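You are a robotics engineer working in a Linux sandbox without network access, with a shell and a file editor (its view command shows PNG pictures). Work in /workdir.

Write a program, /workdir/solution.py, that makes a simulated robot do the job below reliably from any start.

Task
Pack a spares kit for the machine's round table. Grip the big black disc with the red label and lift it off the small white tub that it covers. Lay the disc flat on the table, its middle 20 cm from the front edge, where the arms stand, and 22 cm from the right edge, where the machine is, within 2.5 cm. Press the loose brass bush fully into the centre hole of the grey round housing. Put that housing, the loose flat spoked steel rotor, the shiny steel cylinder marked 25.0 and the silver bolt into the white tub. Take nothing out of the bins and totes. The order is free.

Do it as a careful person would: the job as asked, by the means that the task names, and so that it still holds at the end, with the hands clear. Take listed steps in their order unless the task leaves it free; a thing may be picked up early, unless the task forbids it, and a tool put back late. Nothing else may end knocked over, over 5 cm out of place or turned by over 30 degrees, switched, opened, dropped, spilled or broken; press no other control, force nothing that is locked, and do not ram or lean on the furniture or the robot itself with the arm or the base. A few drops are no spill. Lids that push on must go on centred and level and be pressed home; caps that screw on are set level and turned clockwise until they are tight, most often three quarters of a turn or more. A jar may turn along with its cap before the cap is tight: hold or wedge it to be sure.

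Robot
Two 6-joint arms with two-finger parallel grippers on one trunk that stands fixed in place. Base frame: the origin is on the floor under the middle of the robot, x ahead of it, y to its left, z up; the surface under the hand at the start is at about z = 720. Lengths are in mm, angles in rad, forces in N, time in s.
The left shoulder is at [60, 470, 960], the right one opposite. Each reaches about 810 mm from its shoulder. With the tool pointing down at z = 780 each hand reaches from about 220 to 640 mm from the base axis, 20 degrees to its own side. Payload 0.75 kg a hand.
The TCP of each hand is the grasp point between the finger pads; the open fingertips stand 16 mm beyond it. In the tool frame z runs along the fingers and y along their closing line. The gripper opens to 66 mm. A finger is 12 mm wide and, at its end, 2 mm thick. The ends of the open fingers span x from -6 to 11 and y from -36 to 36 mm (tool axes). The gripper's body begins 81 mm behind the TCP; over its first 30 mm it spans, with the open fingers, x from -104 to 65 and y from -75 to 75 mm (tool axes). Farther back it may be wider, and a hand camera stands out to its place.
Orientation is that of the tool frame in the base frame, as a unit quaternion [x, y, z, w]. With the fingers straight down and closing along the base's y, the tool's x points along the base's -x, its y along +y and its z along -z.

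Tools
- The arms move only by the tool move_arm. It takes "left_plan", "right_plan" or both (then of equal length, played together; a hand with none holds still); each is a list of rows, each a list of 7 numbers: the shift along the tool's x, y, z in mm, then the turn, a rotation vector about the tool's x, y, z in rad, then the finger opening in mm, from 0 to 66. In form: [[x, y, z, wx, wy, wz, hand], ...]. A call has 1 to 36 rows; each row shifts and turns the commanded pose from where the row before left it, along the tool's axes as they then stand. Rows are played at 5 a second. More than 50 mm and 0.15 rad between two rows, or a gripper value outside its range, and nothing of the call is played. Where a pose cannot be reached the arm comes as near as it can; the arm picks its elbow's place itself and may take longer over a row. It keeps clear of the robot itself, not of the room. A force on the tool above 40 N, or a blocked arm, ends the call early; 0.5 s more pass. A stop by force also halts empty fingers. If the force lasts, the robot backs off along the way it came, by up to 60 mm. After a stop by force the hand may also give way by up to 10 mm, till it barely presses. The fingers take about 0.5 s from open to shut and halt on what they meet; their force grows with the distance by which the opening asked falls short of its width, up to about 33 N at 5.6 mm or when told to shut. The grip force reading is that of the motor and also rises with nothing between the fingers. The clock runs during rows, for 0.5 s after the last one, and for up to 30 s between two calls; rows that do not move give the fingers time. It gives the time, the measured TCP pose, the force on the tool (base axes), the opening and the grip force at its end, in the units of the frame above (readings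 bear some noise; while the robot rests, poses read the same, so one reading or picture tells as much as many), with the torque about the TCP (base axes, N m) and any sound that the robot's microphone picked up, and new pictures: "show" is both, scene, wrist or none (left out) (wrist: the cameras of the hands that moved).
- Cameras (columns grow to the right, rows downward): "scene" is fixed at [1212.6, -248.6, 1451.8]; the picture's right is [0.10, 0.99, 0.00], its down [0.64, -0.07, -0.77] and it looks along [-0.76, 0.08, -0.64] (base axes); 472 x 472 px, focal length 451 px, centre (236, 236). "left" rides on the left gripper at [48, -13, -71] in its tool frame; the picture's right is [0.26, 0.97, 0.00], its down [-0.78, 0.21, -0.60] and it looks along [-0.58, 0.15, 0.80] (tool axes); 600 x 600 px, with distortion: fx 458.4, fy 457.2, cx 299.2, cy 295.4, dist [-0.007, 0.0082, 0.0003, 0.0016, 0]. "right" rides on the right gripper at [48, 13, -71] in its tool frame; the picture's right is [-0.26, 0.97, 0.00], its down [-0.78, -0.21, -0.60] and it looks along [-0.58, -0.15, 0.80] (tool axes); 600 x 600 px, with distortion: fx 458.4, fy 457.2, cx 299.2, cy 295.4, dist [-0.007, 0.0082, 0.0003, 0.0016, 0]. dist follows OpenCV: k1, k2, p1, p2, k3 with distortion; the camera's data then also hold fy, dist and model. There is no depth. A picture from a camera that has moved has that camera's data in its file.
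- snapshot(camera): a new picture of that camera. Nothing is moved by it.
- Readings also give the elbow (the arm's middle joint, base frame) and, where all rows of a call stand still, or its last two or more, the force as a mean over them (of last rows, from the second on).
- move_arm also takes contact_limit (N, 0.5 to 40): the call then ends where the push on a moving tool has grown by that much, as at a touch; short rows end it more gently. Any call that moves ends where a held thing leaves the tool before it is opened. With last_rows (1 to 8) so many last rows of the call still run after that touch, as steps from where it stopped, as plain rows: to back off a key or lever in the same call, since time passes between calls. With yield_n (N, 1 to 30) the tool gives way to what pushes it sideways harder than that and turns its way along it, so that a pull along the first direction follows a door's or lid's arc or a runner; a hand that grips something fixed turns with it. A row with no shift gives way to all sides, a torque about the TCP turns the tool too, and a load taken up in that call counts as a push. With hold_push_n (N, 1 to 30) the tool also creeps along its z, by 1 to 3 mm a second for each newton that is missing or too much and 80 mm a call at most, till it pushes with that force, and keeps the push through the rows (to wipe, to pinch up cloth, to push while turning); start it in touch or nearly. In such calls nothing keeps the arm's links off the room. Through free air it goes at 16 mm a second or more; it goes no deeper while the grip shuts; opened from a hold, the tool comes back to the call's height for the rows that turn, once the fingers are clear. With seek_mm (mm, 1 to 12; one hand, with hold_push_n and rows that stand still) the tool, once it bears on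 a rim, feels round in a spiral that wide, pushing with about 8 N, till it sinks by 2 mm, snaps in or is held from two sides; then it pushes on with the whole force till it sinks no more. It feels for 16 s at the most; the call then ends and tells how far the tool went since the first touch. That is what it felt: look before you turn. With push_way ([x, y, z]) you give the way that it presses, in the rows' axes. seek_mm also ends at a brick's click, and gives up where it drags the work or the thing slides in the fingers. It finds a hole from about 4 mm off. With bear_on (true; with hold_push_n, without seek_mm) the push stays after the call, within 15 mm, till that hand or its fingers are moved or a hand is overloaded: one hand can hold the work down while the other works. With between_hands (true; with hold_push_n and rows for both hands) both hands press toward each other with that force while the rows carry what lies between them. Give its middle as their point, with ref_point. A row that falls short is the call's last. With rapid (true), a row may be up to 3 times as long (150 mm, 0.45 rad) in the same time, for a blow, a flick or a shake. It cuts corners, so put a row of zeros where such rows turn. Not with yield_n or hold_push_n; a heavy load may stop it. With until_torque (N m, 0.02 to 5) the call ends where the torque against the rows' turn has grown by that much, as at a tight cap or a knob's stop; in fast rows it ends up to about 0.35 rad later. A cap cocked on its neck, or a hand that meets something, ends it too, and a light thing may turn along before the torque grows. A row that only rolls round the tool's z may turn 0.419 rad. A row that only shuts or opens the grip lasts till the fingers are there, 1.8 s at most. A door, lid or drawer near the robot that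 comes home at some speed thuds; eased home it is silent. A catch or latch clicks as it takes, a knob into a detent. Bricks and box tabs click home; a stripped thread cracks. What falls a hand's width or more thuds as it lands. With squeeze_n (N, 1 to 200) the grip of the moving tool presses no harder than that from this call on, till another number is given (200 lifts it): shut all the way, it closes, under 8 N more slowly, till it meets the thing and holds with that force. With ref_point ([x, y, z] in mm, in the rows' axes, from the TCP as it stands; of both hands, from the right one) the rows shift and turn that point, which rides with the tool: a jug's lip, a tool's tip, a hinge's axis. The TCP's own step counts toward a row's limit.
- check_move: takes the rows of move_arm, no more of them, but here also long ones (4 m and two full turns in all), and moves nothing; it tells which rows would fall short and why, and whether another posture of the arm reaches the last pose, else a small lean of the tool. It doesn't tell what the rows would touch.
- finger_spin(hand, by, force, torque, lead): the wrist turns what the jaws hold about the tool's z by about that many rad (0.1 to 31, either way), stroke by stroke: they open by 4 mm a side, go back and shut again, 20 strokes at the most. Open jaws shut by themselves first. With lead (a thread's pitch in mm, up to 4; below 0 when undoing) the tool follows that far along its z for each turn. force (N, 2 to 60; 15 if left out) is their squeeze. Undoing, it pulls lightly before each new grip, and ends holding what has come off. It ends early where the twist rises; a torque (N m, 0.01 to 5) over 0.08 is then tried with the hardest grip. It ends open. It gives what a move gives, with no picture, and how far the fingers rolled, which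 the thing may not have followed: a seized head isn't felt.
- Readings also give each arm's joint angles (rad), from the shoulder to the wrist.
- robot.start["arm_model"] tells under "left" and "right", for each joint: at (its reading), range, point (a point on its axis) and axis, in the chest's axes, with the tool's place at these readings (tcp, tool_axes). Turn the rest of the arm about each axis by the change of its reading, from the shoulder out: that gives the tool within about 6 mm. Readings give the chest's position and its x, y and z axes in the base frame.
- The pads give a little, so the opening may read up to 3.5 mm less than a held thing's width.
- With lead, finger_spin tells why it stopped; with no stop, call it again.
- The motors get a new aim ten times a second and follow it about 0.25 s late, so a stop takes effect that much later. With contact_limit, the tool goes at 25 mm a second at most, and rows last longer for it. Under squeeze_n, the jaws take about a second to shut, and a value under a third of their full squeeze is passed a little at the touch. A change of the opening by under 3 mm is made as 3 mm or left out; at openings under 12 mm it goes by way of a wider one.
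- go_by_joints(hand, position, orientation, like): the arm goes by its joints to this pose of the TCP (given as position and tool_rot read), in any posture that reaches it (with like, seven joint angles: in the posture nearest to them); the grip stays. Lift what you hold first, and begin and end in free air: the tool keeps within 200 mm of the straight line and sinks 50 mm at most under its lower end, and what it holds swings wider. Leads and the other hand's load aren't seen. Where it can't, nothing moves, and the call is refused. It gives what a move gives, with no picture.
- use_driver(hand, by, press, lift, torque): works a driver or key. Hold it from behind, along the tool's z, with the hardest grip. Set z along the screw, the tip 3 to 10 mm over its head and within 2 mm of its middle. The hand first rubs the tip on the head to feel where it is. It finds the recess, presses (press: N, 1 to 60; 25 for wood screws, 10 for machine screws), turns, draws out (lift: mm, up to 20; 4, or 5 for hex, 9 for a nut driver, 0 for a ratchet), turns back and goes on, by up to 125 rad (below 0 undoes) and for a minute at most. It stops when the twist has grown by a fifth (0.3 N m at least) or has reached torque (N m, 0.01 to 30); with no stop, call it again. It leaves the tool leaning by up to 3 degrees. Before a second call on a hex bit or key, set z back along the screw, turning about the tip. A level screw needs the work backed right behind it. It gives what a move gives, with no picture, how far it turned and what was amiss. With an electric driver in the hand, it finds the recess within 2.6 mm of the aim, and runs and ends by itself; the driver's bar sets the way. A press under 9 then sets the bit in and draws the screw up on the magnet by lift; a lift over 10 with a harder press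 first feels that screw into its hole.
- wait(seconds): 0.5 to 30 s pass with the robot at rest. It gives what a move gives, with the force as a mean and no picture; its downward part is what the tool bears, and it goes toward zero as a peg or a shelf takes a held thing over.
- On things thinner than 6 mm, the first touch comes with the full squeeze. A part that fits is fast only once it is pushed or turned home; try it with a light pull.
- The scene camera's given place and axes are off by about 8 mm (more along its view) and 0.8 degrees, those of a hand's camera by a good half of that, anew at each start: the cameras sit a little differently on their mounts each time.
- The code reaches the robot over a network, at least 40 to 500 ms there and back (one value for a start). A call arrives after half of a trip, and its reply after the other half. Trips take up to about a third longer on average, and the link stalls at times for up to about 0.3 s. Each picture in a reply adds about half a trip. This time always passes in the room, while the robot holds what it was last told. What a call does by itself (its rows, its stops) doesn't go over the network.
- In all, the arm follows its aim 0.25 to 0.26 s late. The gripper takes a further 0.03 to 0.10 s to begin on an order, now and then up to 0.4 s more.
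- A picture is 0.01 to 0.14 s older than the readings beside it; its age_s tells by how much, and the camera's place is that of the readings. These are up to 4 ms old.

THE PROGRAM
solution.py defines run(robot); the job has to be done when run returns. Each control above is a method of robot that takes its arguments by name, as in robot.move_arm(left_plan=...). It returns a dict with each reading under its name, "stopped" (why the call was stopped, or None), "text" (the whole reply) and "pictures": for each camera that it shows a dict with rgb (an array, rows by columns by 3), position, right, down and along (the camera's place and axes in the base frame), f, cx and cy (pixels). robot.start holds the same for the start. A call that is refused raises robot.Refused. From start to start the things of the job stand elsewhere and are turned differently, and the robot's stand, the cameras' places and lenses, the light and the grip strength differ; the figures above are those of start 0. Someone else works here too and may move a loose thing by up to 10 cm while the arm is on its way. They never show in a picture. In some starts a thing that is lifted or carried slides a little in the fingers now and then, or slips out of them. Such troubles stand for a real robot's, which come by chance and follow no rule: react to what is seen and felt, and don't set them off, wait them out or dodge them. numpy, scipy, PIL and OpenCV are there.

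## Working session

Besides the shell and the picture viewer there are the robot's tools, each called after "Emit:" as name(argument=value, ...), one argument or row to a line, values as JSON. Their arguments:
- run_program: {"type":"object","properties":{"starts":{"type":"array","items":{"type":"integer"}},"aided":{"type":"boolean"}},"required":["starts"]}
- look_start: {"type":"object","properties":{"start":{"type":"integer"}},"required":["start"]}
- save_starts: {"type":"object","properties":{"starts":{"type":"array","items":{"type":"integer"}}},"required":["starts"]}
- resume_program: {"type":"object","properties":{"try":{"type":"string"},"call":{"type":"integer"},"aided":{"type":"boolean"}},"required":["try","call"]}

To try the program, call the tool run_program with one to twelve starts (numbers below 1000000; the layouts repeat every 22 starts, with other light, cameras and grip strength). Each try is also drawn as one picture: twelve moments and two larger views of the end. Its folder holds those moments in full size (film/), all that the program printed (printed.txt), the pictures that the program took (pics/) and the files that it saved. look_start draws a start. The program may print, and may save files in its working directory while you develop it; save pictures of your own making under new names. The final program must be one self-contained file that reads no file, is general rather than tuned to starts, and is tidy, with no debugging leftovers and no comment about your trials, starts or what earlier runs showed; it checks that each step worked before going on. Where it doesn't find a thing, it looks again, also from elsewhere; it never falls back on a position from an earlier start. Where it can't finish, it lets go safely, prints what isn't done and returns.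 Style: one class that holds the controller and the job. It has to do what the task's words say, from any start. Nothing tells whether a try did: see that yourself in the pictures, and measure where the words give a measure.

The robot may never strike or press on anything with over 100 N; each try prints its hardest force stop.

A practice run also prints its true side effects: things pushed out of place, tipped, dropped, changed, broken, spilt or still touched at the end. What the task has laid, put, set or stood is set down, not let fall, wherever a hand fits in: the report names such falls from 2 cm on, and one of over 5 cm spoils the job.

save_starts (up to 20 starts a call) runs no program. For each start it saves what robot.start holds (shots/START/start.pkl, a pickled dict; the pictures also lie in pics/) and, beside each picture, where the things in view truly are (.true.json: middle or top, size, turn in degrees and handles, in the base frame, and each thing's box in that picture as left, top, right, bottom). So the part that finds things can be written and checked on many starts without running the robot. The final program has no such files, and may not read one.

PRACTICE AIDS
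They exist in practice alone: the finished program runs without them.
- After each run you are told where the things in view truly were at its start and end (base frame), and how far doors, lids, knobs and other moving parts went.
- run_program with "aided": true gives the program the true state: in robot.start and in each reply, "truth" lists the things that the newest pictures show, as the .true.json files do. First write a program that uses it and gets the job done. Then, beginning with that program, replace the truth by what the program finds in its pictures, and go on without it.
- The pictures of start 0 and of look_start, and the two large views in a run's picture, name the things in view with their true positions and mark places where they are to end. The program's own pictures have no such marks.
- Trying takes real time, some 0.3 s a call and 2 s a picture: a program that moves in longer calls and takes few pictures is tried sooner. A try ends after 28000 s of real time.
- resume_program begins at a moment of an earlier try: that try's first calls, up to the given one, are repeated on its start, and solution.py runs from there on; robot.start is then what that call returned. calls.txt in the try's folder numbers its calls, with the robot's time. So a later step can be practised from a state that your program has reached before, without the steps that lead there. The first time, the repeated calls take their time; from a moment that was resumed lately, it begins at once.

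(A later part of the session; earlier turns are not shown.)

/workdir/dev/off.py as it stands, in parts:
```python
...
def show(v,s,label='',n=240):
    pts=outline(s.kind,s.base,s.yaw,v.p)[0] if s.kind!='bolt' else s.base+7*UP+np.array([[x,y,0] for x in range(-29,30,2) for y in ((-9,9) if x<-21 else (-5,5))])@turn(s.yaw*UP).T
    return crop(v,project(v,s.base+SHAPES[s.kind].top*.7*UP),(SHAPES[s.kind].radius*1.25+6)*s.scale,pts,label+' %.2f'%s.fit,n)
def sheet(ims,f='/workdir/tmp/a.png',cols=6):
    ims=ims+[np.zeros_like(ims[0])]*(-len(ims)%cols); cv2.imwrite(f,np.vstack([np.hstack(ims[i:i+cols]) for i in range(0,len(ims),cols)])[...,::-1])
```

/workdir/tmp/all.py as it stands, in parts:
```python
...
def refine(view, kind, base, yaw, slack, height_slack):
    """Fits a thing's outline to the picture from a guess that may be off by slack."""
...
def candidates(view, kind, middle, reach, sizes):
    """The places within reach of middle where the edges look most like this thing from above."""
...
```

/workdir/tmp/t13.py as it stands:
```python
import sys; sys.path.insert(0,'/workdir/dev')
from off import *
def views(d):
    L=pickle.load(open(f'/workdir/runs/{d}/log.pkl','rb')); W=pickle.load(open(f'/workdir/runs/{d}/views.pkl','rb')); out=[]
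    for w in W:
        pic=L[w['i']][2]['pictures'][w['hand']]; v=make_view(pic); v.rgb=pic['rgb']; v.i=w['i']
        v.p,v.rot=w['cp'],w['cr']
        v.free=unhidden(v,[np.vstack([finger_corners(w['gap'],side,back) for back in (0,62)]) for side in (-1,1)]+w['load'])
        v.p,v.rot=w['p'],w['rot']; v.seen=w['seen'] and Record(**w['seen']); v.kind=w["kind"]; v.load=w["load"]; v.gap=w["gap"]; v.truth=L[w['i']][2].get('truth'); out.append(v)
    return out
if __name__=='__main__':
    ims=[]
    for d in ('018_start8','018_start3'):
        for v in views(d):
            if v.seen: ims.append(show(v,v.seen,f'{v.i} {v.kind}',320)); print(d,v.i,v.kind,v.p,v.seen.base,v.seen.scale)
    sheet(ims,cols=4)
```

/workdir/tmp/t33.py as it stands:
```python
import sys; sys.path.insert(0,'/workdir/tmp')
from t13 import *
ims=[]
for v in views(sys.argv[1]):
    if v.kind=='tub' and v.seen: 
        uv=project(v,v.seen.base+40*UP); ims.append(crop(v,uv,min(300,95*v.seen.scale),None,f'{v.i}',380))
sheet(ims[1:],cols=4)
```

```bash
cd /workdir; awk -F'[][]' '$2>=44' runs/025_start8/out.txt | cut -c1-150 | grep -v "see housing NONE" | grep -v -- "  ->" | head -120
```

```text
[45]   mv r t 128.1 to [ 300. -420. 1000.] err [-0.9  0.7  2. ] D 343 F [0.7, 0.9, 0.2] gap 65.9  
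[46]   mv l t 133.1 to [338.  75. 835.] err [-0.4 -0.4 -1.1] D 472 F [4.0, -7.3, -0.9] gap 38.2  
[47]   see bush [342.1  68.2 717.2] yaw 0 fit 1.00 view 1.00 truth ([330.0, 70.0, 726.0], 720.0, -90.0, 0)
[48]   mv l t 136.0 to [342.  70. 765.] err [-2.1  1.   0. ] D 471 F [-0.4, -1.3, -0.1] gap 38.2  
[49]   see bush [341.4  70.2 720.2] yaw -0 fit 0.94 view 1.00 truth ([330.0, 70.0, 726.0], 720.0, -90.0, 0)
[50]   mv l t 138.1 to [342.  70. 765.] err [ 0.9  0.5 -1.6] D 472 F [1.2, -0.4, -2.9] gap 38.2  
[51]   mv l t 139.8 to [342.  70. 765.] err [-0.9  0.3 -1.3] D 472 F [2.7, -5.4, -3.2] gap 38.2  
[52]   mv l t 141.6 to [342.  70. 765.] err [-0.3 -0.1 -1.1] D 472 F [-3.8, 5.8, -2.3] gap 38.2  
[53]   mv l t 143.8 to [343.  69. 745.] err [ 0.7 -0.7  1.4] D 475 F [-1.6, 1.8, 0.1] gap 38.2  
[56]   mv l t 148.3 to [344.  68. 761.] err [ 0.6  0.9 -1.4] D 475 F [3.2, -4.3, -2.7] gap 19.4 bush 
[57]   mv l t 152.9 to [302. -24. 809.] err [ 1.  -0.9  0.7] D 536 F [3.5, -8.7, -1.4] gap 19.4 bush 
[58]   see bush [301.2 -22.  784.6] yaw -0 fit 0.92 view 0.76 truth ([290.0, -23.0, 789.0], 782.0, -99.0, 3)
[58] offset [ 5.8  0.  26.4] [ 6.  -0.  24.5]
[58]   see housing [300.4 -18.7 721.1] yaw -0 fit 0.92 view 0.87 truth ([289.0, -19.0, 735.0], 720.0, 138.0, 0)
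[59]   mv l t 155.6 to [302. -22. 778.] err [0.1 0.2 0.9] D 531 F [3.2, -8.3, -1.5] gap 19.4 bush 
[60]   see bush [300.7 -18.8 754.3] yaw -0 fit 0.92 view 0.76 truth ([290.0, -19.0, 759.0], 752.0, -99.0, 3)
[60] offset [ 6.  -0.  24.5] [ 6.  -0.1 24.2]
[60]   see housing [300.3 -18.8 721.1] yaw -0 fit 0.90 view 0.59 truth ([289.0, -19.0, 735.0], 720.0, 138.0, 0)
[61]   mv l t 158.7 to [302. -23. 767.] err [ 0.4 -0.4  1.4] D 531 F [-3.3, 5.3, -0.4] gap 19.4 bush 
[62]   press 16.0 [303.  -22.9 767.7] [0.2, -0.4, 17.2]
[64]   see bush [301.8 -20.1 742.4] yaw 0 fit 0.92 view 0.78 truth ([290.0, -20.0, 748.0], 741.0, -100.0, 2)
[64] offset [ 6.  -0.1 24.2] [ 5.4  0.2 24.9]
[64]   see housing [301.8 -21.2 720.9] yaw -0 fit 0.87 view 0.52 truth ([290.0, -21.0, 735.0], 720.0, 138.0, 0)
[64] rel [-0.1  1.3 22. ]
[65]   mv l t 165.0 to [303. -24. 778.] err [ 2.3 -0.1  0.3] D 533 F [2.8, -6.1, -0.5] gap 19.4 bush 
[66]   see bush [303.9 -21.2 753.3] yaw 0 fit 0.94 view 0.78 truth ([293.0, -21.0, 760.0], 753.0, -100.0, 2)
[66] offset [ 5.4  0.2 24.9] [ 5.3  0.2 25.2]
[66]   see housing [301.9 -20.8 720.6] yaw -0 fit 0.91 view 0.64 truth ([291.0, -21.0, 735.0], 720.0, 138.0, 0)
[67]   mv l t 168.0 to [303. -23. 768.] err [ 0.9 -0.3 -0.4] D 533 F [-2.2, 5.6, -2.0] gap 19.4 bush 
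[68]   press 16.0 [303.2 -22.9 766.3] [1.2, -2.3, 20.7]
[70]   see bush [298.9 -18.6 739.1] yaw -0 fit 0.94 view 0.76 truth ([289.0, -20.0, 745.0], 738.0, -101.0, 2)
[70] offset [ 5.3  0.2 25.2] [ 5.6  0.1 23.4]
[71]   mv l t 174.3 to [301. -22. 788.] err [-0.2 -0.4 -0.3] D 533 F [-0.9, 3.5, -1.8] gap 19.4 bush 
[73]   mv l t 184.4 to [123.  -6. 939.] err [ 0.6 -1.2 -1.4] D 546 F [0.6, -4.0, -1.4] gap 19.4 bush 
[75]   mv l t 189.5 to [ 312.   79. 1017.] err [ 0.8  0.5 -4. ] D 569 F [3.8, -5.0, -1.0] gap 19.4 bush 
[77]   mv l t 193.3 to [345. 143. 947.] err [ 0.8 -0.2  1. ] D 473 F [6.4, -7.5, 0.9] gap 19.4 bush 
[79]   mv l t 199.4 to [435. 265. 980.] err [-1.4 -0.7 -2. ] D 493 F [-2.1, 0.1, -4.7] gap 19.4 bush 
[81]   mv l t 204.7 to [ 313.  311. 1035.] err [ 0.8  0.4 -0. ] D 448 F [4.5, -2.3, 0.4] gap 19.4 bush 
[82] SETBACK the housing is nowhere to be seen
[83]   mv l t 206.7 to [ 314.  311. 1035.] err [-0.1 -0.   0.1] D 448 F [1.3, -0.8, -0.9] gap 19.4 bush 
[84]   mv l t 214.0 to [303. -24. 806.] err [ 0.5 -0.4 -0.1] D 536 F [5.2, -10.3, -2.9] gap 19.4 bush 
[85]   see bush [301.4 -20.  783.5] yaw -0 fit 0.81 view 0.76 truth ([292.0, -22.0, 788.0], 781.0, -101.0, 2)
[85] offset [ 5.6  0.1 23.4] [ 6.7 -0.2 21.8]
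[86]   mv l t 216.3 to [304. -24. 831.] err [-0.2  1.2 -0.7] D 538 F [-4.6, 11.5, -4.5] gap 19.4 bush 
[87]   mv l t 223.8 to [123.  -6. 939.] err [ 1.9 -1.  -1.6] D 546 F [3.8, -17.8, 3.0] gap 19.4 bush 
[89]   mv l t 228.8 to [ 312.   79. 1017.] err [ 0.1  0.5 -1.2] D 570 F [5.4, -6.5, 1.9] gap 19.4 bush 
[91]   mv l t 232.4 to [345. 143. 947.] err [ 0.5 -0.8  1.9] D 473 F [7.3, -8.4, 1.5] gap 19.4 bush 
[93]   mv l t 238.5 to [435. 265. 980.] err [-0.9  0.3  0.8] D 494 F [-0.1, 0.4, -3.5] gap 19.4 bush 
[95]   mv l t 243.8 to [ 313.  311. 1035.] err [ 1.7 -1.5  0.2] D 449 F [10.5, -4.9, 3.9] gap 19.4 bush 
[96] SETBACK the housing is nowhere to be seen
[97]   mv l t 245.8 to [ 315.  309. 1035.] err [-0.2  0.1 -0.1] D 449 F [5.9, -2.1, 0.2] gap 19.4 bush 
[98]   mv l t 253.0 to [304. -25. 804.] err [-2.   1.3  1.3] D 535 F [-2.5, 3.3, -1.8] gap 19.4 bush 
[99]   see bush [299.4 -18.8 784.1] yaw -0 fit 0.87 view 0.76 truth ([290.0, -21.0, 788.0], 781.0, -102.0, 2)
[99] offset [ 6.7 -0.2 21.8] [ 7.  -0.3 21.1]
[100]   mv l t 255.4 to [302. -23. 831.] err [-0.7  0.9  1.1] D 538 F [-1.5, 3.8, -3.2] gap 19.4 bush 
[101]   mv l t 262.8 to [123.  -6. 939.] err [-0.   0.9 -0.9] D 544 F [2.3, -13.9, 1.9] gap 19.4 bush 
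[103]   mv l t 267.8 to [ 312.   79. 1017.] err [ 0.1  0.7 -0.5] D 570 F [1.8, -2.4, -0.9] gap 19.4 bush 
[105]   mv l t 271.5 to [345. 143. 947.] err [ 0.4 -0.8  1.9] D 473 F [8.6, -9.2, 2.8] gap 19.4 bush 
[107]   mv l t 277.6 to [435. 265. 980.] err [-0.6  0.   0. ] D 494 F [9.0, -7.3, 2.9] gap 19.4 bush 
[109]   mv l t 282.8 to [ 313.  311. 1035.] err [ 1.7 -1.4 -2.1] D 448 F [8.8, -4.6, 2.1] gap 19.4 bush 
[110] SETBACK the housing is nowhere to be seen
[111]   mv l t 284.8 to [ 315.  309. 1033.] err [-0.3 -0.  -0. ] D 448 F [6.4, -2.4, 1.8] gap 19.4 bush 
[112]   mv l t 292.1 to [304. -25. 804.] err [-1.9  1.5  0.9] D 535 F [-0.8, 2.5, -2.3] gap 19.4 bush 
[113]   see bush [299.5 -18.8 783.4] yaw -0 fit 0.94 view 0.76 truth ([290.0, -21.0, 786.0], 779.0, -102.0, 2)
[113] offset [ 7.  -0.3 21.1] [ 7.2 -0.4 20.7]
[114]   mv l t 294.4 to [302. -24. 830.] err [-0.4  0.8 -0.8] D 537 F [-4.0, 9.5, -3.6] gap 19.4 bush 
[115]   mv l t 301.9 to [123.  -6. 939.] err [-0.4  1.  -0.5] D 544 F [-2.0, 3.9, -3.2] gap 19.4 bush 
[117]   mv l t 306.9 to [ 312.   79. 1017.] err [-0.9  0.7 -0.5] D 569 F [-2.2, 3.6, -3.5] gap 19.4 bush 
[119]   mv l t 310.6 to [345. 143. 947.] err [ 1.8 -0.1  2. ] D 474 F [8.5, -10.0, 1.8] gap 19.4 bush 
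[121]   mv l t 316.7 to [435. 265. 980.] err [-0.  -0.1 -0.9] D 494 F [-4.8, 3.2, -4.5] gap 19.4 bush 
[123]   mv l t 322.0 to [ 313.  311. 1035.] err [ 1.2 -1.9 -2.1] D 449 F [8.0, -5.5, 3.0] gap 19.4 bush 
[124] SETBACK the housing is nowhere to be seen
[124] stopover bush [345.  75. 720.]
[125]   mv l t 329.3 to [348.  71. 761.] err [-0.7 -1.5  5.5] D 475 F [-4.9, 7.8, 1.5] gap 19.1 bush 
[126]   mv l t 331.1 to [348.  71. 761.] err [ 0.7 -2.6  5.5] D 475 F [-2.4, 0.3, 4.4] gap 19.1 bush 
[127]   mv l t 332.9 to [348.  71. 761.] err [ 1.  -2.7  5.4] D 475 F [-5.7, 7.5, 2.6] gap 19.1 bush 
[128]   mv l t 334.7 to [348.  71. 761.] err [ 1.2 -2.2  5.2] D 475 F [0.9, -3.9, 2.7] gap 19.1 bush 
[129]   mv l t 337.1 to [348.  71. 739.] err [ 6.8 -9.2 21.8] D 477 F [-5.6, 7.1, 17.4] gap 19.1 bush 
[129] SETBACK the bush has met something on its way down
[130]   mv l t 339.8 to [355.  62. 811.] err [ 0.2 -0.2  2.9] D 480 F [-1.7, 3.6, 1.2] gap 19.1 bush 
[130] stopover bush [345.  75. 720.]
[131]   mv l t 342.3 to [348.  71. 761.] err [ 0.3 -0.3 -0.5] D 474 F [1.9, -4.7, 1.6] gap 19.1 bush 
[132]   mv l t 344.5 to [348.  71. 739.] err [ 6.4 -8.  21.7] D 477 F [-1.8, 4.1, 20.6] gap 19.1 bush 
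[132] SETBACK the bush has met something on its way down
[133]   mv l t 347.3 to [355.  63. 811.] err [-0.3  0.7  1.4] D 479 F [-0.8, 1.9, 0.7] gap 19.1 bush 
[133] stopover bush [345.  75. 720.]
[134]   mv l t 349.8 to [348.  71. 761.] err [ 2.9 -2.4  7.4] D 476 F [0.6, -1.0, 3.7] gap 19.1 bush 
[135]   mv l t 351.6 to [348.  71. 761.] err [ 3.6 -3.5  6.7] D 476 F [9.0, -10.7, 6.7] gap 19.1 bush 
[136]   mv l t 353.3 to [348.  71. 761.] err [ 0.2 -0.2 -0.3] D 475 F [4.1, -4.4, 5.0] gap 19.1 bush 
[138] SETBACK the left arm was stopped in row 5 (left hand): the force on the tool passed its limit at 40 N (the readings are from after the stop); th
[139]   mv l t 358.4 to [354.  63. 811.] err [-0.1  1.4  1.5] D 479 F [-5.0, 8.2, 2.8] gap 19.1 bush 
[139] stopover bush [345.  75. 720.]
[140]   mv l t 360.9 to [348.  71. 761.] err [-1.5  2.3 -1. ] D 474 F [-5.9, 6.1, 1.9] gap 19.1 bush 
[141]   mv l t 362.7 to [348.  71. 761.] err [-0.9  1.2 -1.3] D 475 F [-1.1, 2.3, 1.1] gap 19.1 bush 
[143] SETBACK the left arm was stopped in row 8 (left hand): the force on the tool passed its limit at 40 N (the readings are from after the stop); th
[143] stopover bush [345.  75. 720.]
[144]   mv l t 367.3 to [348.  71. 761.] err [0.5 0.3 2.3] D 474 F [-2.6, 4.6, 3.8] gap 19.1 bush 
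[145]   mv l t 369.1 to [348.  71. 761.] err [ -3.3   5.5 -13. ] D 474 F [5.9, -8.1, -6.7] gap 19.1 bush 
[146]   mv l t 370.9 to [348.  71. 761.] err [-0.   0.7  1.2] D 475 F [-1.6, 4.1, 1.2] gap 19.1 bush 
[147]   mv l t 373.0 to [348.  71. 739.] err [-0.4  1.2 -0.5] D 475 F [-0.5, -0.3, 0.7] gap 19.1 bush 
[150]   mv l t 377.8 to [349.  72. 784.] err [-0.2 -0.6 -0.6] D 475 F [2.9, -4.9, 1.5] gap 38.2  
[150] grip cylinder left lean 15.0 yaw -40.58 cost 5.68 draw [0. 0. 0.] []
[152]   mv l t 382.9 to [463. 125. 836.] err [ 1.5 -1.3  3. ] D 484 F [2.9, -4.0, 1.3] gap 65.9  
[153]   see cylinder [481.8 109.9 719. ] yaw 0 fit 0.85 view 1.00 truth ([469.0, 108.0, 732.0], 720.0, 115.0, 0)
[154]   mv l t 385.7 to [476. 114. 771.] err [ -4.3   3.5 -10.6] D 494 F [-6.1, 5.4, -2.1] gap 65.9  
[155]   see cylinder [481.1 110.  719.2] yaw 0 fit 0.95 view 1.00 truth ([469.0, 108.0, 732.0], 720.0, 115.0, 0)
[156]   mv l t 387.8 to [476. 114. 771.] err [ 0.   0.1 -0. ] D 496 F [0.1, -1.5, 0.7] gap 65.9  
[157]   mv l t 389.9 to [481. 110. 748.] err [-2.2  1.4 -5.9] D 502 F [-0.7, 0.3, -2.6] gap 65.9  
[158]   mv l t 391.7 to [481. 110. 748.] err [ 0.3 -0.9 -0.7] D 502 F [4.8, -4.9, -1.1] gap 65.9  
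[161]   mv l t 396.2 to [481. 109. 762.] err [ 1.1  0.1 -3. ] D 502 F [4.7, -3.0, -5.8] gap 47.2 cylinder 
[161] stopover cylinder [285.  45. 720.]
[163]   mv l t 405.3 to [285.  45. 768.] err [-0.5  0.9 -3.9] D 432 F [-0.1, -0.8, -7.0] gap 47.2 cylinder 
[164]   mv l t 407.1 to [285.  45. 768.] err [0.8 0.2 0. ] D 431 F [-1.6, 2.3, -5.4] gap 47.2 cylinder 
[165]   mv l t 409.2 to [285.  45. 746.] err [ 0.8 -4.5  9.8] D 433 F [-1.4, 1.4, 3.6] gap 47.2 cylinder 
[168]   mv l t 413.9 to [285.  40. 801.] err [ 0.4 -0.8  2.1] D 435 F [-0.6, 1.4, -0.4] gap 65.9  
[168] grip cylinder right lean 10.0 yaw 81.13 cost 0.81 draw [0. 0. 0.] []
[169]   mv l t 420.4 to [ 300.  420. 1000.] err [-0.4 -0.3  1.4] D 343 F [1.2, -0.6, 0.3] gap 65.9  
[170]   mv r t 426.6 to [284.  26. 837.] err [-2.9 -0.3 -0. ] D 514 F [-0.6, -0.4, -2.5] gap 65.9  
[171]   see cylinder [287.8  43.4 718.3] yaw 0 fit 0.92 view 1.00 truth ([275.0, 41.0, 732.0], 720.0, 80.0, 0)
[172]   mv r t 430.3 to [287.  39. 771.] err [-1.2  0.  -0.2] D 524 F [-1.1, -2.8, -1.0] gap 65.9  
```

View /workdir/runs/025_start8/film.png

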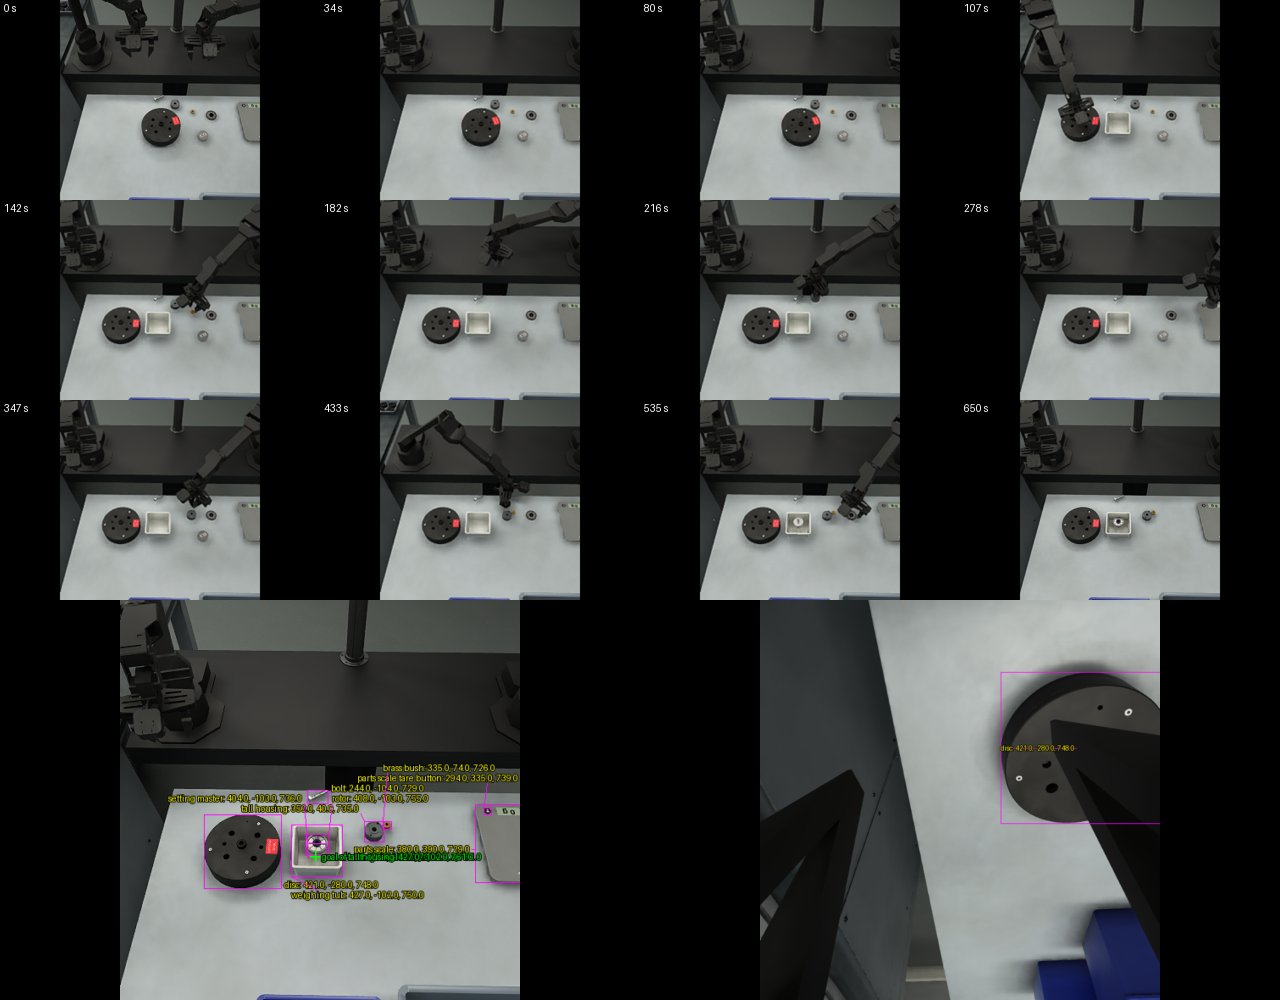

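```bash
cd /workdir; cat > tmp/t35.py <<'EOF'
import sys; sys.path.insert(0,'/workdir/tmp')
from t13 import *
ims=[]; last=None
for d in sys.argv[1:]:
  for v in views(d):
    if v.kind=='housing' and v.load and v.i<90:
        if v.seen: last=v.seen
        fits=[refine(v,'housing',*g,4.0,2.0) for g in [(last.base,0)]+candidates(v,'housing',last.base,14,(1.0,))]
        print(d,v.i,[(round(s.fit,2),round(s.in_view,2),(s.base-last.base).round(1).tolist()) for s in fits[:2]])
        im=show(v,fits[0],f'{d[4:]} {v.i}',320); ims.append(im)
sheet(ims[:20],cols=5)
EOF
python tmp/t35.py 025_start8 025_start0 025_start1 025_start2 | sed 's/np.float64//g'
```

```text
025_start8 58 [((0.92), (0.87), [-0.0, 0.0, 0.1]), ((0.93), (0.87), [-0.0, 0.0, 0.0])]
025_start8 60 [((0.9), (0.58), [-0.0, 0.0, 0.1]), ((0.26), (0.76), [-5.0, 6.5, 0.4])]
025_start8 64 [((0.86), (0.52), [-0.0, 0.0, 0.1]), ((0.26), (0.66), [-5.6, 7.3, 0.6])]
025_start8 66 [((0.9), (0.64), [-0.0, 0.0, -0.0]), ((0.27), (0.76), [-2.3, 4.9, -1.1])]
025_start8 70 [((0.33), (0.53), [0.4, -0.0, -2.6]), ((0.3), (0.63), [-6.5, 8.8, -1.0])]
025_start8 85 [((0.17), (0.79), [1.4, -1.1, 0.2]), ((0.3), (0.73), [4.1, -4.0, 1.2])]
025_start0 57 [((0.92), (0.89), [0.0, 0.0, -0.1]), ((0.92), (0.89), [0.0, 0.0, -0.1])]
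025_start0 59 [((0.82), (0.6), [0.0, 0.0, -0.0]), ((0.84), (0.6), [0.0, 0.0, -0.0])]
025_start0 63 [((0.9), (0.47), [0.0, 0.0, -0.1]), ((0.33), (0.72), [-7.9, -6.8, -2.0])]
025_start0 65 [((0.84), (0.61), [0.0, 0.0, -0.1]), ((0.85), (0.61), [0.0, 0.0, -0.1])]
025_start0 69 [((0.88), (0.51), [-0.0, -0.0, 0.0]), ((0.89), (0.51), [-0.0, -0.0, 0.0])]
025_start1 76 [((0.93), (0.9), [-0.0, -0.0, 0.0]), ((0.93), (0.9), [-0.0, -0.0, 0.0])]
025_start1 78 [((0.87), (0.67), [-0.0, 0.0, 0.0]), ((0.87), (0.67), [-0.0, 0.0, 0.0])]
025_start1 82 [((0.9), (0.49), [-0.0, 0.0, 0.0]), ((0.9), (0.49), [0.0, 0.0, 0.0])]
025_start2 59 [((0.92), (0.73), [-0.0, 0.0, 0.1]), ((0.94), (0.73), [-0.0, 0.0, 0.1])]
025_start2 61 [((0.89), (0.55), [-0.0, 0.0, 0.1]), ((0.31), (0.69), [-3.8, 3.7, -1.6])]
025_start2 65 [((0.84), (0.6), [-0.0, 0.0, 0.0]), ((0.83), (0.6), [-0.0, 0.0, 0.0])]
```

View /workdir/tmp/a.png

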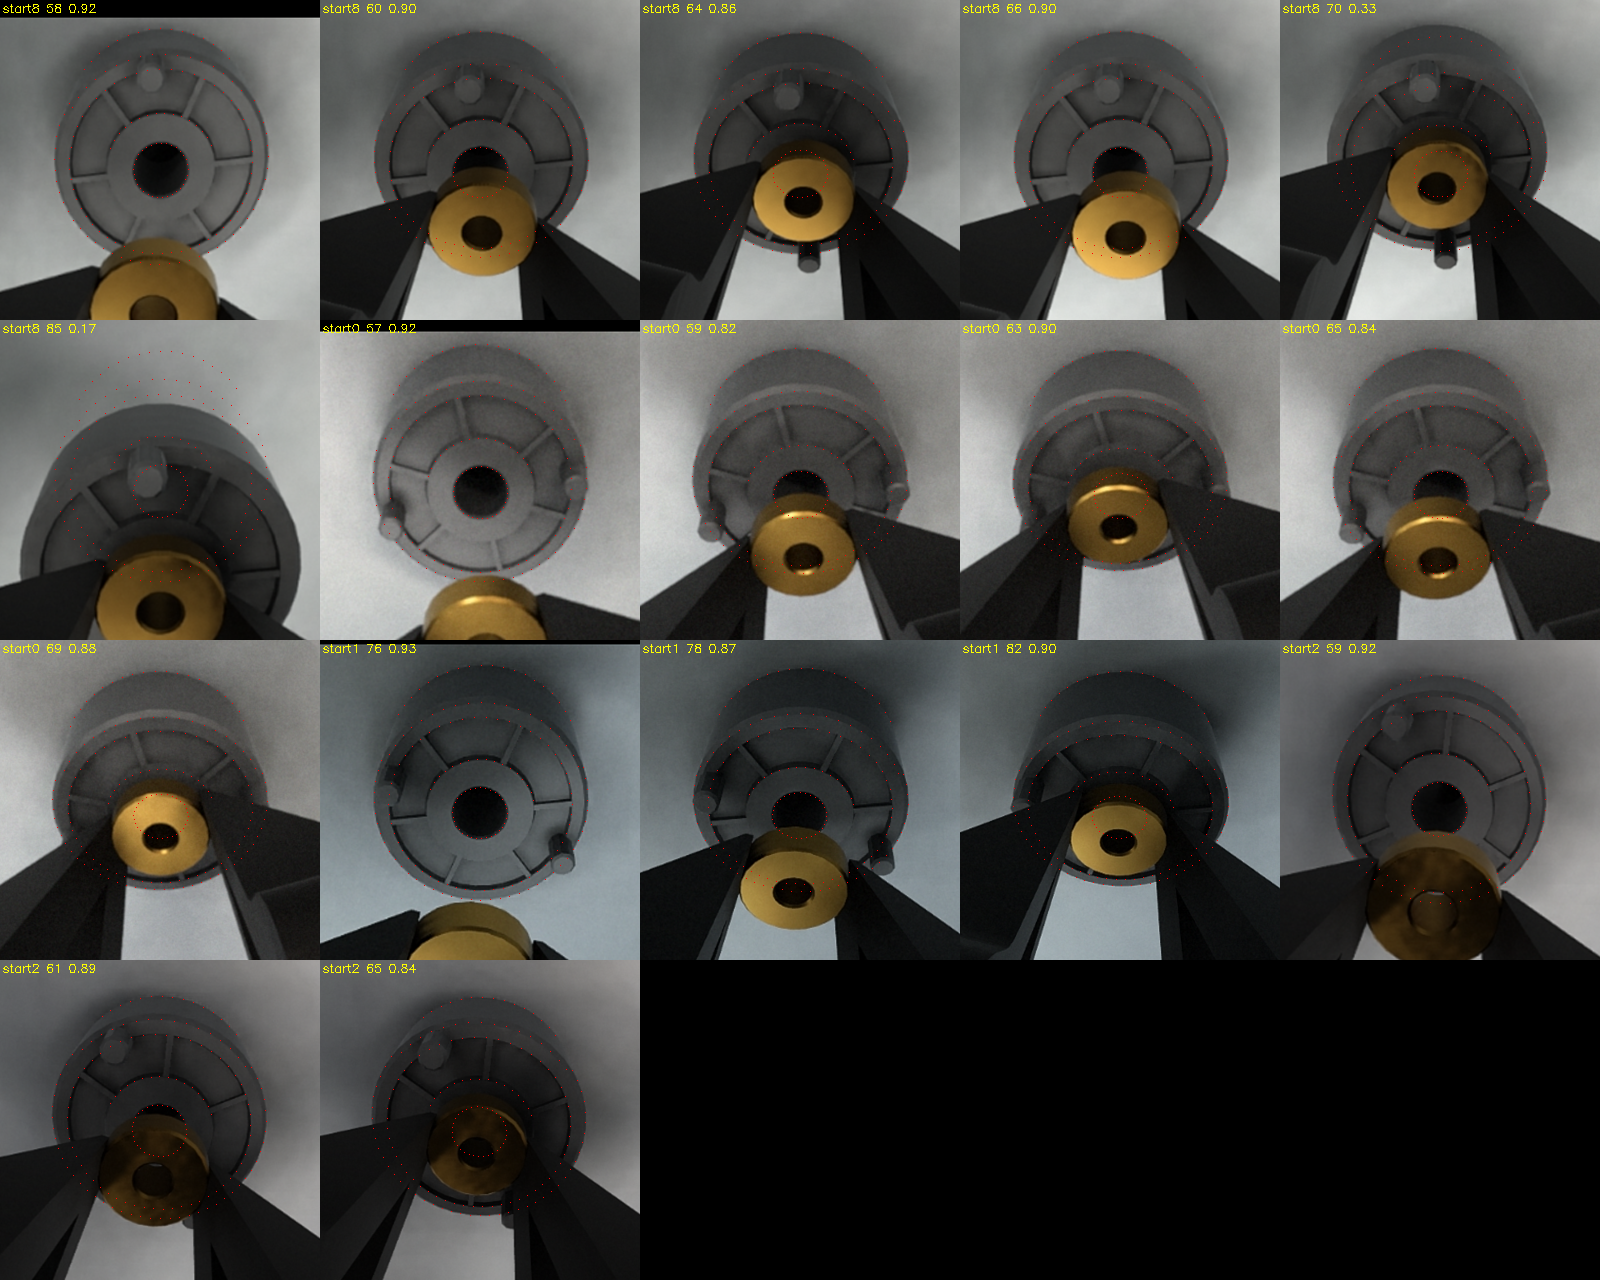

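```bash
cd /workdir; grep -n "SETBACK\|grip \|bolt" runs/025_start8/out.txt | sed -n '10,200p' | grep -v "cylinder\|rotor" | cut -c1-170 | awk -F'[][]' '$2>=140' | head -60; echo; awk -F'[][]' '$2>=22' runs/025_start0/out.txt | grep -v -- "  ->" | cut -c1-150 | grep -n "SETBACK\|grip \|tub\|stopover\|pinch\|bushed housing $" | head -60
```

```text
167:[143] SETBACK the left arm was stopped in row 8 (left hand): the force on the tool passed its limit at 40 N (the readings are from after the stop); the commanded pose
200:[179] SETBACK the right arm was stopped in row 14 (right hand): the held thing left the tool; the commanded pose is now the measured one
216:[197] SETBACK the right arm was stopped in row 6 (right hand): the held thing left the tool; the commanded pose is now the measured one
240:[221] SETBACK the bushed housing can't be packed yet
242:[222] SETBACK the bushed housing can't be packed yet
244:[223] SETBACK the bushed housing can't be packed yet
246:[224] SETBACK the bushed housing can't be packed yet
278:[256] SETBACK the right arm was stopped in row 12 (right hand): the held thing left the tool; the commanded pose is now the measured one

11:[22] grip disc right lean 15.0 yaw 33.41 cost 1.76 draw [-25.  -16.5   0. ] []
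27:[44]   see tub [ 511.  -174.8  718.8] yaw 1 fit 1.00 view 1.00 truth ([516.0, -179.0, 750.0], 720.0, -90.0, 0)
28:[44] grip bush right lean 10.0 yaw 52.59 cost 3.07 draw [0. 0. 0.] []
67:[79] grip bolt right lean 0.0 yaw 4.4 cost 5.43 draw [0. 0. 0.] []
75:[90]   see tub [ 511.5 -173.9  718.7] yaw 1 fit 0.82 view 0.48 truth ([516.0, -179.0, 750.0], 720.0, -90.0, 0)
81:[99]   see tub [ 514.  -171.9  717.9] yaw 1 fit 1.00 view 1.00 truth ([519.0, -175.0, 750.0], 720.0, -90.0, 0)
82:[99] in tub bolt [10.3 32.6  3.6] 0.75
83:[99] grip cylinder right lean 38.0 yaw 53.03 cost 10.48 draw [-24.1 -32.    0. ] []
93:[110] stopover cylinder [ 375. -105.  720.]
94:[110] SETBACK the right arm can't reach that far
96:[111] stopover cylinder [390.  60. 720.]
101:[117] SETBACK the tub has been moved out of reach
103:[118] grip cylinder right lean 26.0 yaw 58.07 cost 5.37 draw [-5.3 -8.5  0. ] []
112:[128] stopover cylinder [ 375. -105.  720.]
116:[133] grip cylinder right lean 0.0 yaw 49.3 cost 0.19 draw [0. 0. 0.] []
124:[143]   see tub [ 514.2 -170.7  718.7] yaw 1 fit 0.62 view 0.67 truth ([519.0, -175.0, 750.0], 720.0, -90.0, 0)
129:[151]   see tub [ 512.8 -170.1  717.4] yaw 0 fit 0.99 view 1.00 truth ([517.0, -175.0, 750.0], 720.0, -91.0, 0)
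130:[151] in tub cylinder [-21.4  -0.6   1.2] 0.97
131:[151] grip bushed housing right lean 10.0 yaw 56.18 cost 0.92 draw [0. 0. 0.] []
139:[161]   mv r t 361.1 to [362. -20. 760.] err [1.1 1.3 1.4] D 508 F [-4.5, -3.3, -2.3] gap 46.8 bushed housing 
140:[162]   mv r t 367.7 to [ 484. -171.  821.] err [-1.1  0.7  0.8] D 494 F [-3.8, -1.8, -1.8] gap 46.8 bushed housing 
141:[163]   see tub [ 513.6 -170.5  718.1] yaw 0 fit 0.82 view 0.52 truth ([517.0, -175.0, 750.0], 720.0, -91.0, 0)
142:[164]   mv r t 370.5 to [ 537. -170.  819.] err [-0.1 -0.1 -1. ] D 538 F [2.4, 0.7, -3.5] gap 46.8 bushed housing 
143:[165]   mv r t 374.0 to [ 537. -170.  746.] err [ 4.5  5.7 19.9] D 535 F [-5.1, -2.6, 8.8] gap 46.8 bushed housing 
144:[165] SETBACK the bushed housing has met something on its way down
145:[166]   mv r t 376.8 to [ 542. -165.  816.] err [-0.3 -0.5  2.1] D 537 F [-9.7, -7.0, -3.7] gap 46.8 bushed housing 
146:[167]   mv r t 379.3 to [ 485. -170.  821.] err [-1.2  1.4  3.4] D 495 F [-7.6, -5.0, -1.7] gap 46.8 bushed housing 
147:[168]   see tub [ 513.2 -167.7  718.1] yaw 1 fit 0.79 view 0.49 truth ([523.0, -172.0, 750.0], 720.0, -91.0, 0)
148:[169]   mv r t 382.1 to [ 537. -167.  819.] err [-0.1 -0.3 -0.9] D 539 F [-7.1, -4.6, -3.4] gap 46.8 bushed housing 
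149:[170]   mv r t 385.5 to [ 537. -167.  746.] err [ 5.1  3.1 13. ] D 537 F [7.9, 5.4, 5.7] gap 46.8 bushed housing 
152:[176]   see tub [ 519.7 -165.4  717.4] yaw 1 fit 1.00 view 1.00 truth ([524.0, -171.0, 750.0], 720.0, -91.0, 0)
153:[176] in tub bushed housing None None
155:[176] grip rotor left lean 20.0 yaw -61.62 cost 3.99 draw [0. 0. 0.] []
166:[188] stopover rotor [375. -30. 720.]
171:[194] grip rotor right lean 5.0 yaw 54.42 cost 0.34 draw [0. 0. 0.] []
182:[207]   see tub [ 519.8 -165.9  718.6] yaw 1 fit 0.78 view 0.67 truth ([524.0, -171.0, 750.0], 720.0, -91.0, 0)
187:[215]   see tub [ 526.1 -163.7  717.4] yaw 1 fit 1.00 view 1.00 truth ([531.0, -169.0, 750.0], 720.0, -90.0, 0)
188:[215] in tub rotor [-24.3  -2.8  35.4] 0.92
192:[219]   see tub [ 525.8 -163.8  717.3] yaw 1 fit 0.98 view 1.00 truth ([531.0, -169.0, 750.0], 720.0, -90.0, 0)
```

```bash
cd /workdir; sed -n '190,222p;268,286p' runs/025_start8/out.txt | cut -c1-150| grep -v -- "  ->"; echo; sed -n '83,150p' runs/025_start0/out.txt | cut -c1-140 | grep -v -- "  ->" | sed -n '1,22p;36,62p'; python tmp/t33.py 025_start0
```

```text
[168] grip cylinder right lean 10.0 yaw 81.13 cost 0.81 draw [0. 0. 0.] []
[169]   mv l t 420.4 to [ 300.  420. 1000.] err [-0.4 -0.3  1.4] D 343 F [1.2, -0.6, 0.3] gap 65.9  
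[170]   mv r t 426.6 to [284.  26. 837.] err [-2.9 -0.3 -0. ] D 514 F [-0.6, -0.4, -2.5] gap 65.9  
[171]   see cylinder [287.8  43.4 718.3] yaw 0 fit 0.92 view 1.00 truth ([275.0, 41.0, 732.0], 720.0, 80.0, 0)
[172]   mv r t 430.3 to [287.  39. 771.] err [-1.2  0.  -0.2] D 524 F [-1.1, -2.8, -1.0] gap 65.9  
[173]   see cylinder [286.9  42.5 720. ] yaw -0 fit 0.92 view 1.00 truth ([275.0, 41.0, 732.0], 720.0, 80.0, 0)
[174]   mv r t 432.8 to [287.  43. 748.] err [-0.3 -0.7 -0.4] D 528 F [-4.7, -10.6, -0.8] gap 65.9  
[177]   mv r t 437.3 to [287.  44. 762.] err [-0.3 -1.  -4.8] D 526 F [0.2, 0.2, -6.2] gap 47.2 cylinder 
[179] SETBACK the right arm was stopped in row 14 (right hand): the held thing left the tool; the commanded pose is now the measured one
[182]   mv r t 445.9 to [341. -14. 820.] err [1.  0.9 2.1] D 502 F [-5.5, -9.4, -2.6] gap 11.9  
[184]   mv r t 451.0 to [289. -64. 928.] err [1.6 0.3 0.8] D 506 F [-1.3, -0.4, -2.0] gap 65.9  
[185]   see cylinder [324.4  -1.3 718.6] yaw 0 fit 1.00 view 1.00 truth ([312.0, -3.0, 732.0], 720.0, 49.0, 0)
[185] grip cylinder right lean 5.0 yaw 45.59 cost 0.46 draw [0. 0. 0.] []
[186]   mv r t 454.4 to [320.  -6. 837.] err [-0.  -1.3  1.1] D 520 F [-2.7, -5.4, -3.3] gap 65.9  
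[187]   see cylinder [324.6  -2.5 719.2] yaw 0 fit 1.00 view 1.00 truth ([312.0, -3.0, 732.0], 720.0, 49.0, 0)
[188]   mv r t 457.1 to [324.  -2. 771.] err [ 1.1 -1.1 -0.9] D 522 F [-0.6, -1.9, -1.8] gap 65.9  
[189]   see cylinder [324.5  -2.7 719.9] yaw -0 fit 0.85 view 1.00 truth ([312.0, -3.0, 732.0], 720.0, 49.0, 0)
[190]   mv r t 459.1 to [325.  -2. 771.] err [2.  2.8 2.3] D 522 F [0.2, -0.1, -1.2] gap 65.9  
[191]   mv r t 460.9 to [325.  -2. 771.] err [-0.4 -0.   2.2] D 522 F [-5.8, -10.6, -0.2] gap 65.9  
[192]   mv r t 462.7 to [325.  -2. 771.] err [ 0.2  1.1 -2. ] D 522 F [0.4, 0.5, -1.9] gap 65.9  
[193]   mv r t 464.9 to [326.  -1. 748.] err [-0.5  1.   1. ] D 523 F [-5.1, -7.8, -1.2] gap 65.9  
[197] SETBACK the right arm was stopped in row 6 (right hand): the held thing left the tool; the commanded pose is now the measured one
[200]   mv r t 476.3 to [324.   2. 816.] err [ 0.5  1.7 -0.3] D 526 F [9.0, 14.3, -0.9] gap 11.9  
[202]   mv r t 481.7 to [272. -53. 928.] err [ 1.3 -1.2  1.7] D 507 F [-2.7, -7.7, -5.2] gap 65.9  
[203]   see cylinder [324.   -2.3 718.3] yaw 0 fit 1.00 view 1.00 truth ([311.0, -4.0, 732.0], 720.0, 51.0, 0)
[203] grip cylinder right lean 5.0 yaw 45.6 cost 0.51 draw [0. 0. 0.] []
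[204]   mv r t 485.5 to [319.  -7. 837.] err [ 0.5 -0.2 -1.2] D 520 F [-1.5, -3.4, -2.2] gap 65.9  
[245]   mv r t 574.9 to [273.  40. 759.] err [ 0.8 -0.9 -2.3] D 553 F [-0.8, -4.5, -1.3] gap 65.9  
[246]   see rotor [270.2  41.7 719.9] yaw 0 fit 0.71 view 1.00 truth ([259.0, 43.0, 726.0], 720.0, 110.0, 0)
[247]   mv r t 576.9 to [273.  40. 759.] err [-0.   1.6  0.8] D 553 F [7.2, 17.2, -2.8] gap 65.9  
[248]   mv r t 578.7 to [273.  40. 759.] err [-1.2 -0.9 -1.9] D 552 F [2.0, 3.3, -2.3] gap 65.9  
[249]   mv r t 580.5 to [273.  40. 759.] err [-0.4 -0.2  0.5] D 553 F [0.6, 2.3, 0.2] gap 65.9  
[250]   mv r t 582.6 to [273.  40. 739.] err [0.8 2.3 3.3] D 555 F [3.2, 7.6, -0.3] gap 65.9  
[251]   mv r t 584.4 to [273.  40. 739.] err [-0.3  0.8 -0.2] D 553 F [1.6, 3.9, -2.9] gap 65.9  
[254]   mv r t 588.9 to [273.  41. 753.] err [-1.1 -3.2 -5.3] D 552 F [-4.0, -9.1, -3.4] gap 52.6 rotor 
[256] SETBACK the right arm was stopped in row 12 (right hand): the held thing left the tool; the commanded pose is now the measured one
[259]   mv r t 598.4 to [343. -29. 820.] err [0.4 1.2 0.4] D 528 F [0.2, 0.2, -3.8] gap 11.9  
[261]   mv r t 605.0 to [298. -61. 918.] err [-0.3  0.2  1.1] D 526 F [5.1, 8.6, 0.5] gap 65.9  
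[262]   see rotor [320.5  -4.6 716.5] yaw 0 fit 0.87 view 1.00 truth ([308.0, -6.0, 726.0], 720.0, 115.0, 0)
[262] grip rotor right lean 5.0 yaw 45.79 cost 0.86 draw [0. 0. 0.] []
[263]   mv r t 608.2 to [316. -10. 830.] err [1.  0.5 1.1] D 514 F [6.7, 12.0, -0.2] gap 65.9  
[264]   see rotor [320.3  -5.5 718.3] yaw 0 fit 0.82 view 1.00 truth ([308.0, -6.0, 726.0], 720.0, 115.0, 0)

[72]   mv r t 176.7 to [359. -24. 775.] err [ 0.4  1.2 -1. ] D 507 F [8.5, 12.8, -0.8] gap 26.3  
[74]   mv r t 181.2 to [361. -22. 768.] err [ 0.4 -2.3 -1.5] D 508 F [-3.0, -4.3, -2.1] gap 19.2  
[75]   press 25.0 [358.3 -28.2 762.3] [8.7, 11.3, 23.3]
[76] top press [-2.3 -6.3 -5.4]
[77]   mv r t 187.8 to [361. -22. 793.] err [ 0.2  0.2 -0.9] D 509 F [8.7, 14.1, -2.2] gap 19.0  
[79] proud 0.64 {'name': 'brass bush', 'centre': [370.0, -23.0, 744.0], 'size': [21.0, 21.0, 13.0], 'yaw': -81.0, 'tilt': 1, 'foot_top_z': [
[79] grip bolt right lean 0.0 yaw 4.4 cost 5.43 draw [0. 0. 0.] []
[81]   mv r t 196.3 to [ 359. -326.  814.] err [ 0.3  0.3 -0. ] D 337 F [3.4, 1.3, -3.1] gap 28.0  
[82]   see bolt [ 364.1 -326.   720. ] yaw 4 fit 0.85 view 1.00 truth ([365.0, -327.0, 729.0], 720.0, 2.0, 0)
[83]   mv r t 199.3 to [ 361. -326.  774.] err [1.  1.1 0.8] D 335 F [-0.9, -1.2, -0.2] gap 28.0  
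[84]   mv r t 201.1 to [ 361. -326.  759.] err [ 0.1  0.3 -0.2] D 334 F [-2.7, -1.3, 1.0] gap 28.0  
[85]   mv r t 203.3 to [ 361. -326.  739.] err [-0.3 -1.1 -0.2] D 335 F [-1.8, -1.3, 1.0] gap 28.0  
[88]   mv r t 207.9 to [ 361. -327.  753.] err [-1.9 -1.1 -2.4] D 334 F [0.3, 0.9, -3.6] gap 8.4 bolt 
[89]   mv r t 214.0 to [ 480. -176.  814.] err [ 0.7 -0.6 -0.6] D 516 F [-4.3, -3.5, -2.0] gap 8.4 bolt 
[90]   see tub [ 511.5 -173.9  718.7] yaw 1 fit 0.82 view 0.48 truth ([516.0, -179.0, 750.0], 720.0, -90.0, 0)
[91]   mv r t 217.1 to [ 522. -143.  811.] err [ 2.3 -0.6  1.3] D 533 F [2.9, 0.9, -1.9] gap 8.4 bolt 
[92]   mv r t 218.9 to [ 522. -143.  811.] err [0.3 0.3 1.9] D 532 F [-1.4, -1.1, -1.8] gap 8.4 bolt 
[93]   mv r t 222.5 to [ 522. -143.  739.] err [2.6 0.9 7.7] D 532 F [-9.8, -5.4, 2.4] gap 8.4 bolt 
[96]   mv r t 228.8 to [ 524. -142.  842.] err [1.1 0.1 1.8] D 535 F [2.4, 1.2, -1.7] gap 22.4  
[98]   mv r t 233.5 to [ 443. -196.  958.] err [-0.  -0.6  1. ] D 520 F [0.4, 1.3, -1.8] gap 65.9  
[99]   see tub [ 514.  -171.9  717.9] yaw 1 fit 1.00 view 1.00 truth ([519.0, -175.0, 750.0], 720.0, -90.0, 0)
[99] in tub bolt [10.3 32.6  3.6] 0.75
[111] stopover cylinder [390.  60. 720.]
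[112]   mv r t 262.1 to [386.  58. 767.] err [1.4 1.7 0.5] D 520 F [5.9, 13.0, -8.6] gap 47.5 cylinder 
[113]   mv r t 263.9 to [386.  58. 767.] err [-0.1  0.8 -0.5] D 520 F [-1.0, -0.3, -4.1] gap 47.5 cylinder 
[114]   mv r t 266.1 to [386.  58. 745.] err [1.6 1.9 3.1] D 522 F [6.3, 13.5, -5.3] gap 47.5 cylinder 
[117]   mv r t 271.4 to [387.  60. 793.] err [1.4 0.9 1.7] D 521 F [6.6, 13.0, -2.6] gap 65.9  
[117] SETBACK the tub has been moved out of reach
[118]   mv r t 273.6 to [389.  61. 820.] err [-0.  -0.3  1. ] D 520 F [7.2, 15.7, -2.1] gap 65.9  
[118] grip cylinder right lean 26.0 yaw 58.07 cost 5.37 draw [-5.3 -8.5  0. ] []
[119]   mv r t 277.4 to [369.  26. 830.] err [0.7 0.8 4.3] D 500 F [0.2, 2.7, -1.2] gap 65.9  
[120]   see cylinder [390.8  63.1 719.5] yaw 0 fit 0.86 view 1.00 truth ([400.0, 57.0, 732.0], 720.0, -180.0, 0)
[121]   mv r t 280.4 to [383.  51. 772.] err [-1.4 -1.2 -0.4] D 525 F [-8.5, -11.8, -1.6] gap 65.9  
[122]   see cylinder [389.5  61.2 721.1] yaw -0 fit 0.69 view 1.00 truth ([400.0, 57.0, 732.0], 720.0, -180.0, 0)
[123]   mv r t 283.2 to [389.  59. 749.] err [ 2.2  0.5 -0.6] D 538 F [4.9, 8.0, -3.5] gap 65.9  
[124]   mv r t 285.0 to [389.  59. 749.] err [0.  1.4 0.2] D 538 F [1.8, 3.5, -1.9] gap 65.9  
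[127]   mv r t 289.5 to [383.  52. 750.] err [ 0.5 -0.2 -0.1] D 528 F [3.1, 4.7, -0.4] gap 47.3 cylinder 
[128]   mv r t 291.7 to [383.  52. 764.] err [ 0.6 -0.1 -2.9] D 528 F [2.2, 3.7, -5.5] gap 47.3 cylinder 
[128] stopover cylinder [ 375. -105.  720.]
[129]   mv r t 298.4 to [ 374. -106.  769.] err [ 1.1 -0.5  1. ] D 392 F [5.1, 3.8, -5.3] gap 47.3 cylinder 
[130]   mv r t 300.6 to [ 374. -106.  747.] err [-0.7  0.1 -0.5] D 393 F [1.4, 2.0, -4.3] gap 47.3 cylinder 
[133]   mv r t 306.5 to [ 373. -106.  791.] err [-0.1  0.4  1.7] D 392 F [1.1, 0.2, -2.7] gap 65.9  
[133] grip cylinder right lean 0.0 yaw 49.3 cost 0.19 draw [0. 0. 0.] []
[134]   mv r t 309.4 to [ 377. -102.  837.] err [ 0.2  0.1 -0.6] D 492 F [5.6, 7.3, -1.2] gap 65.9  
[135]   see cylinder [ 374.7 -106.8  715.4] yaw 0 fit 1.00 view 1.00 truth ([380.0, -110.0, 732.0], 720.0, 172.0, 0)
[136]   mv r t 312.5 to [ 376. -105.  770.] err [0.5 0.1 0.2] D 483 F [4.3, 3.5, -2.9] gap 65.9  
[137]   see cylinder [ 374.6 -106.4  717.2] yaw 0 fit 0.97 view 1.00 truth ([380.0, -110.0, 732.0], 720.0, 172.0, 0)
```

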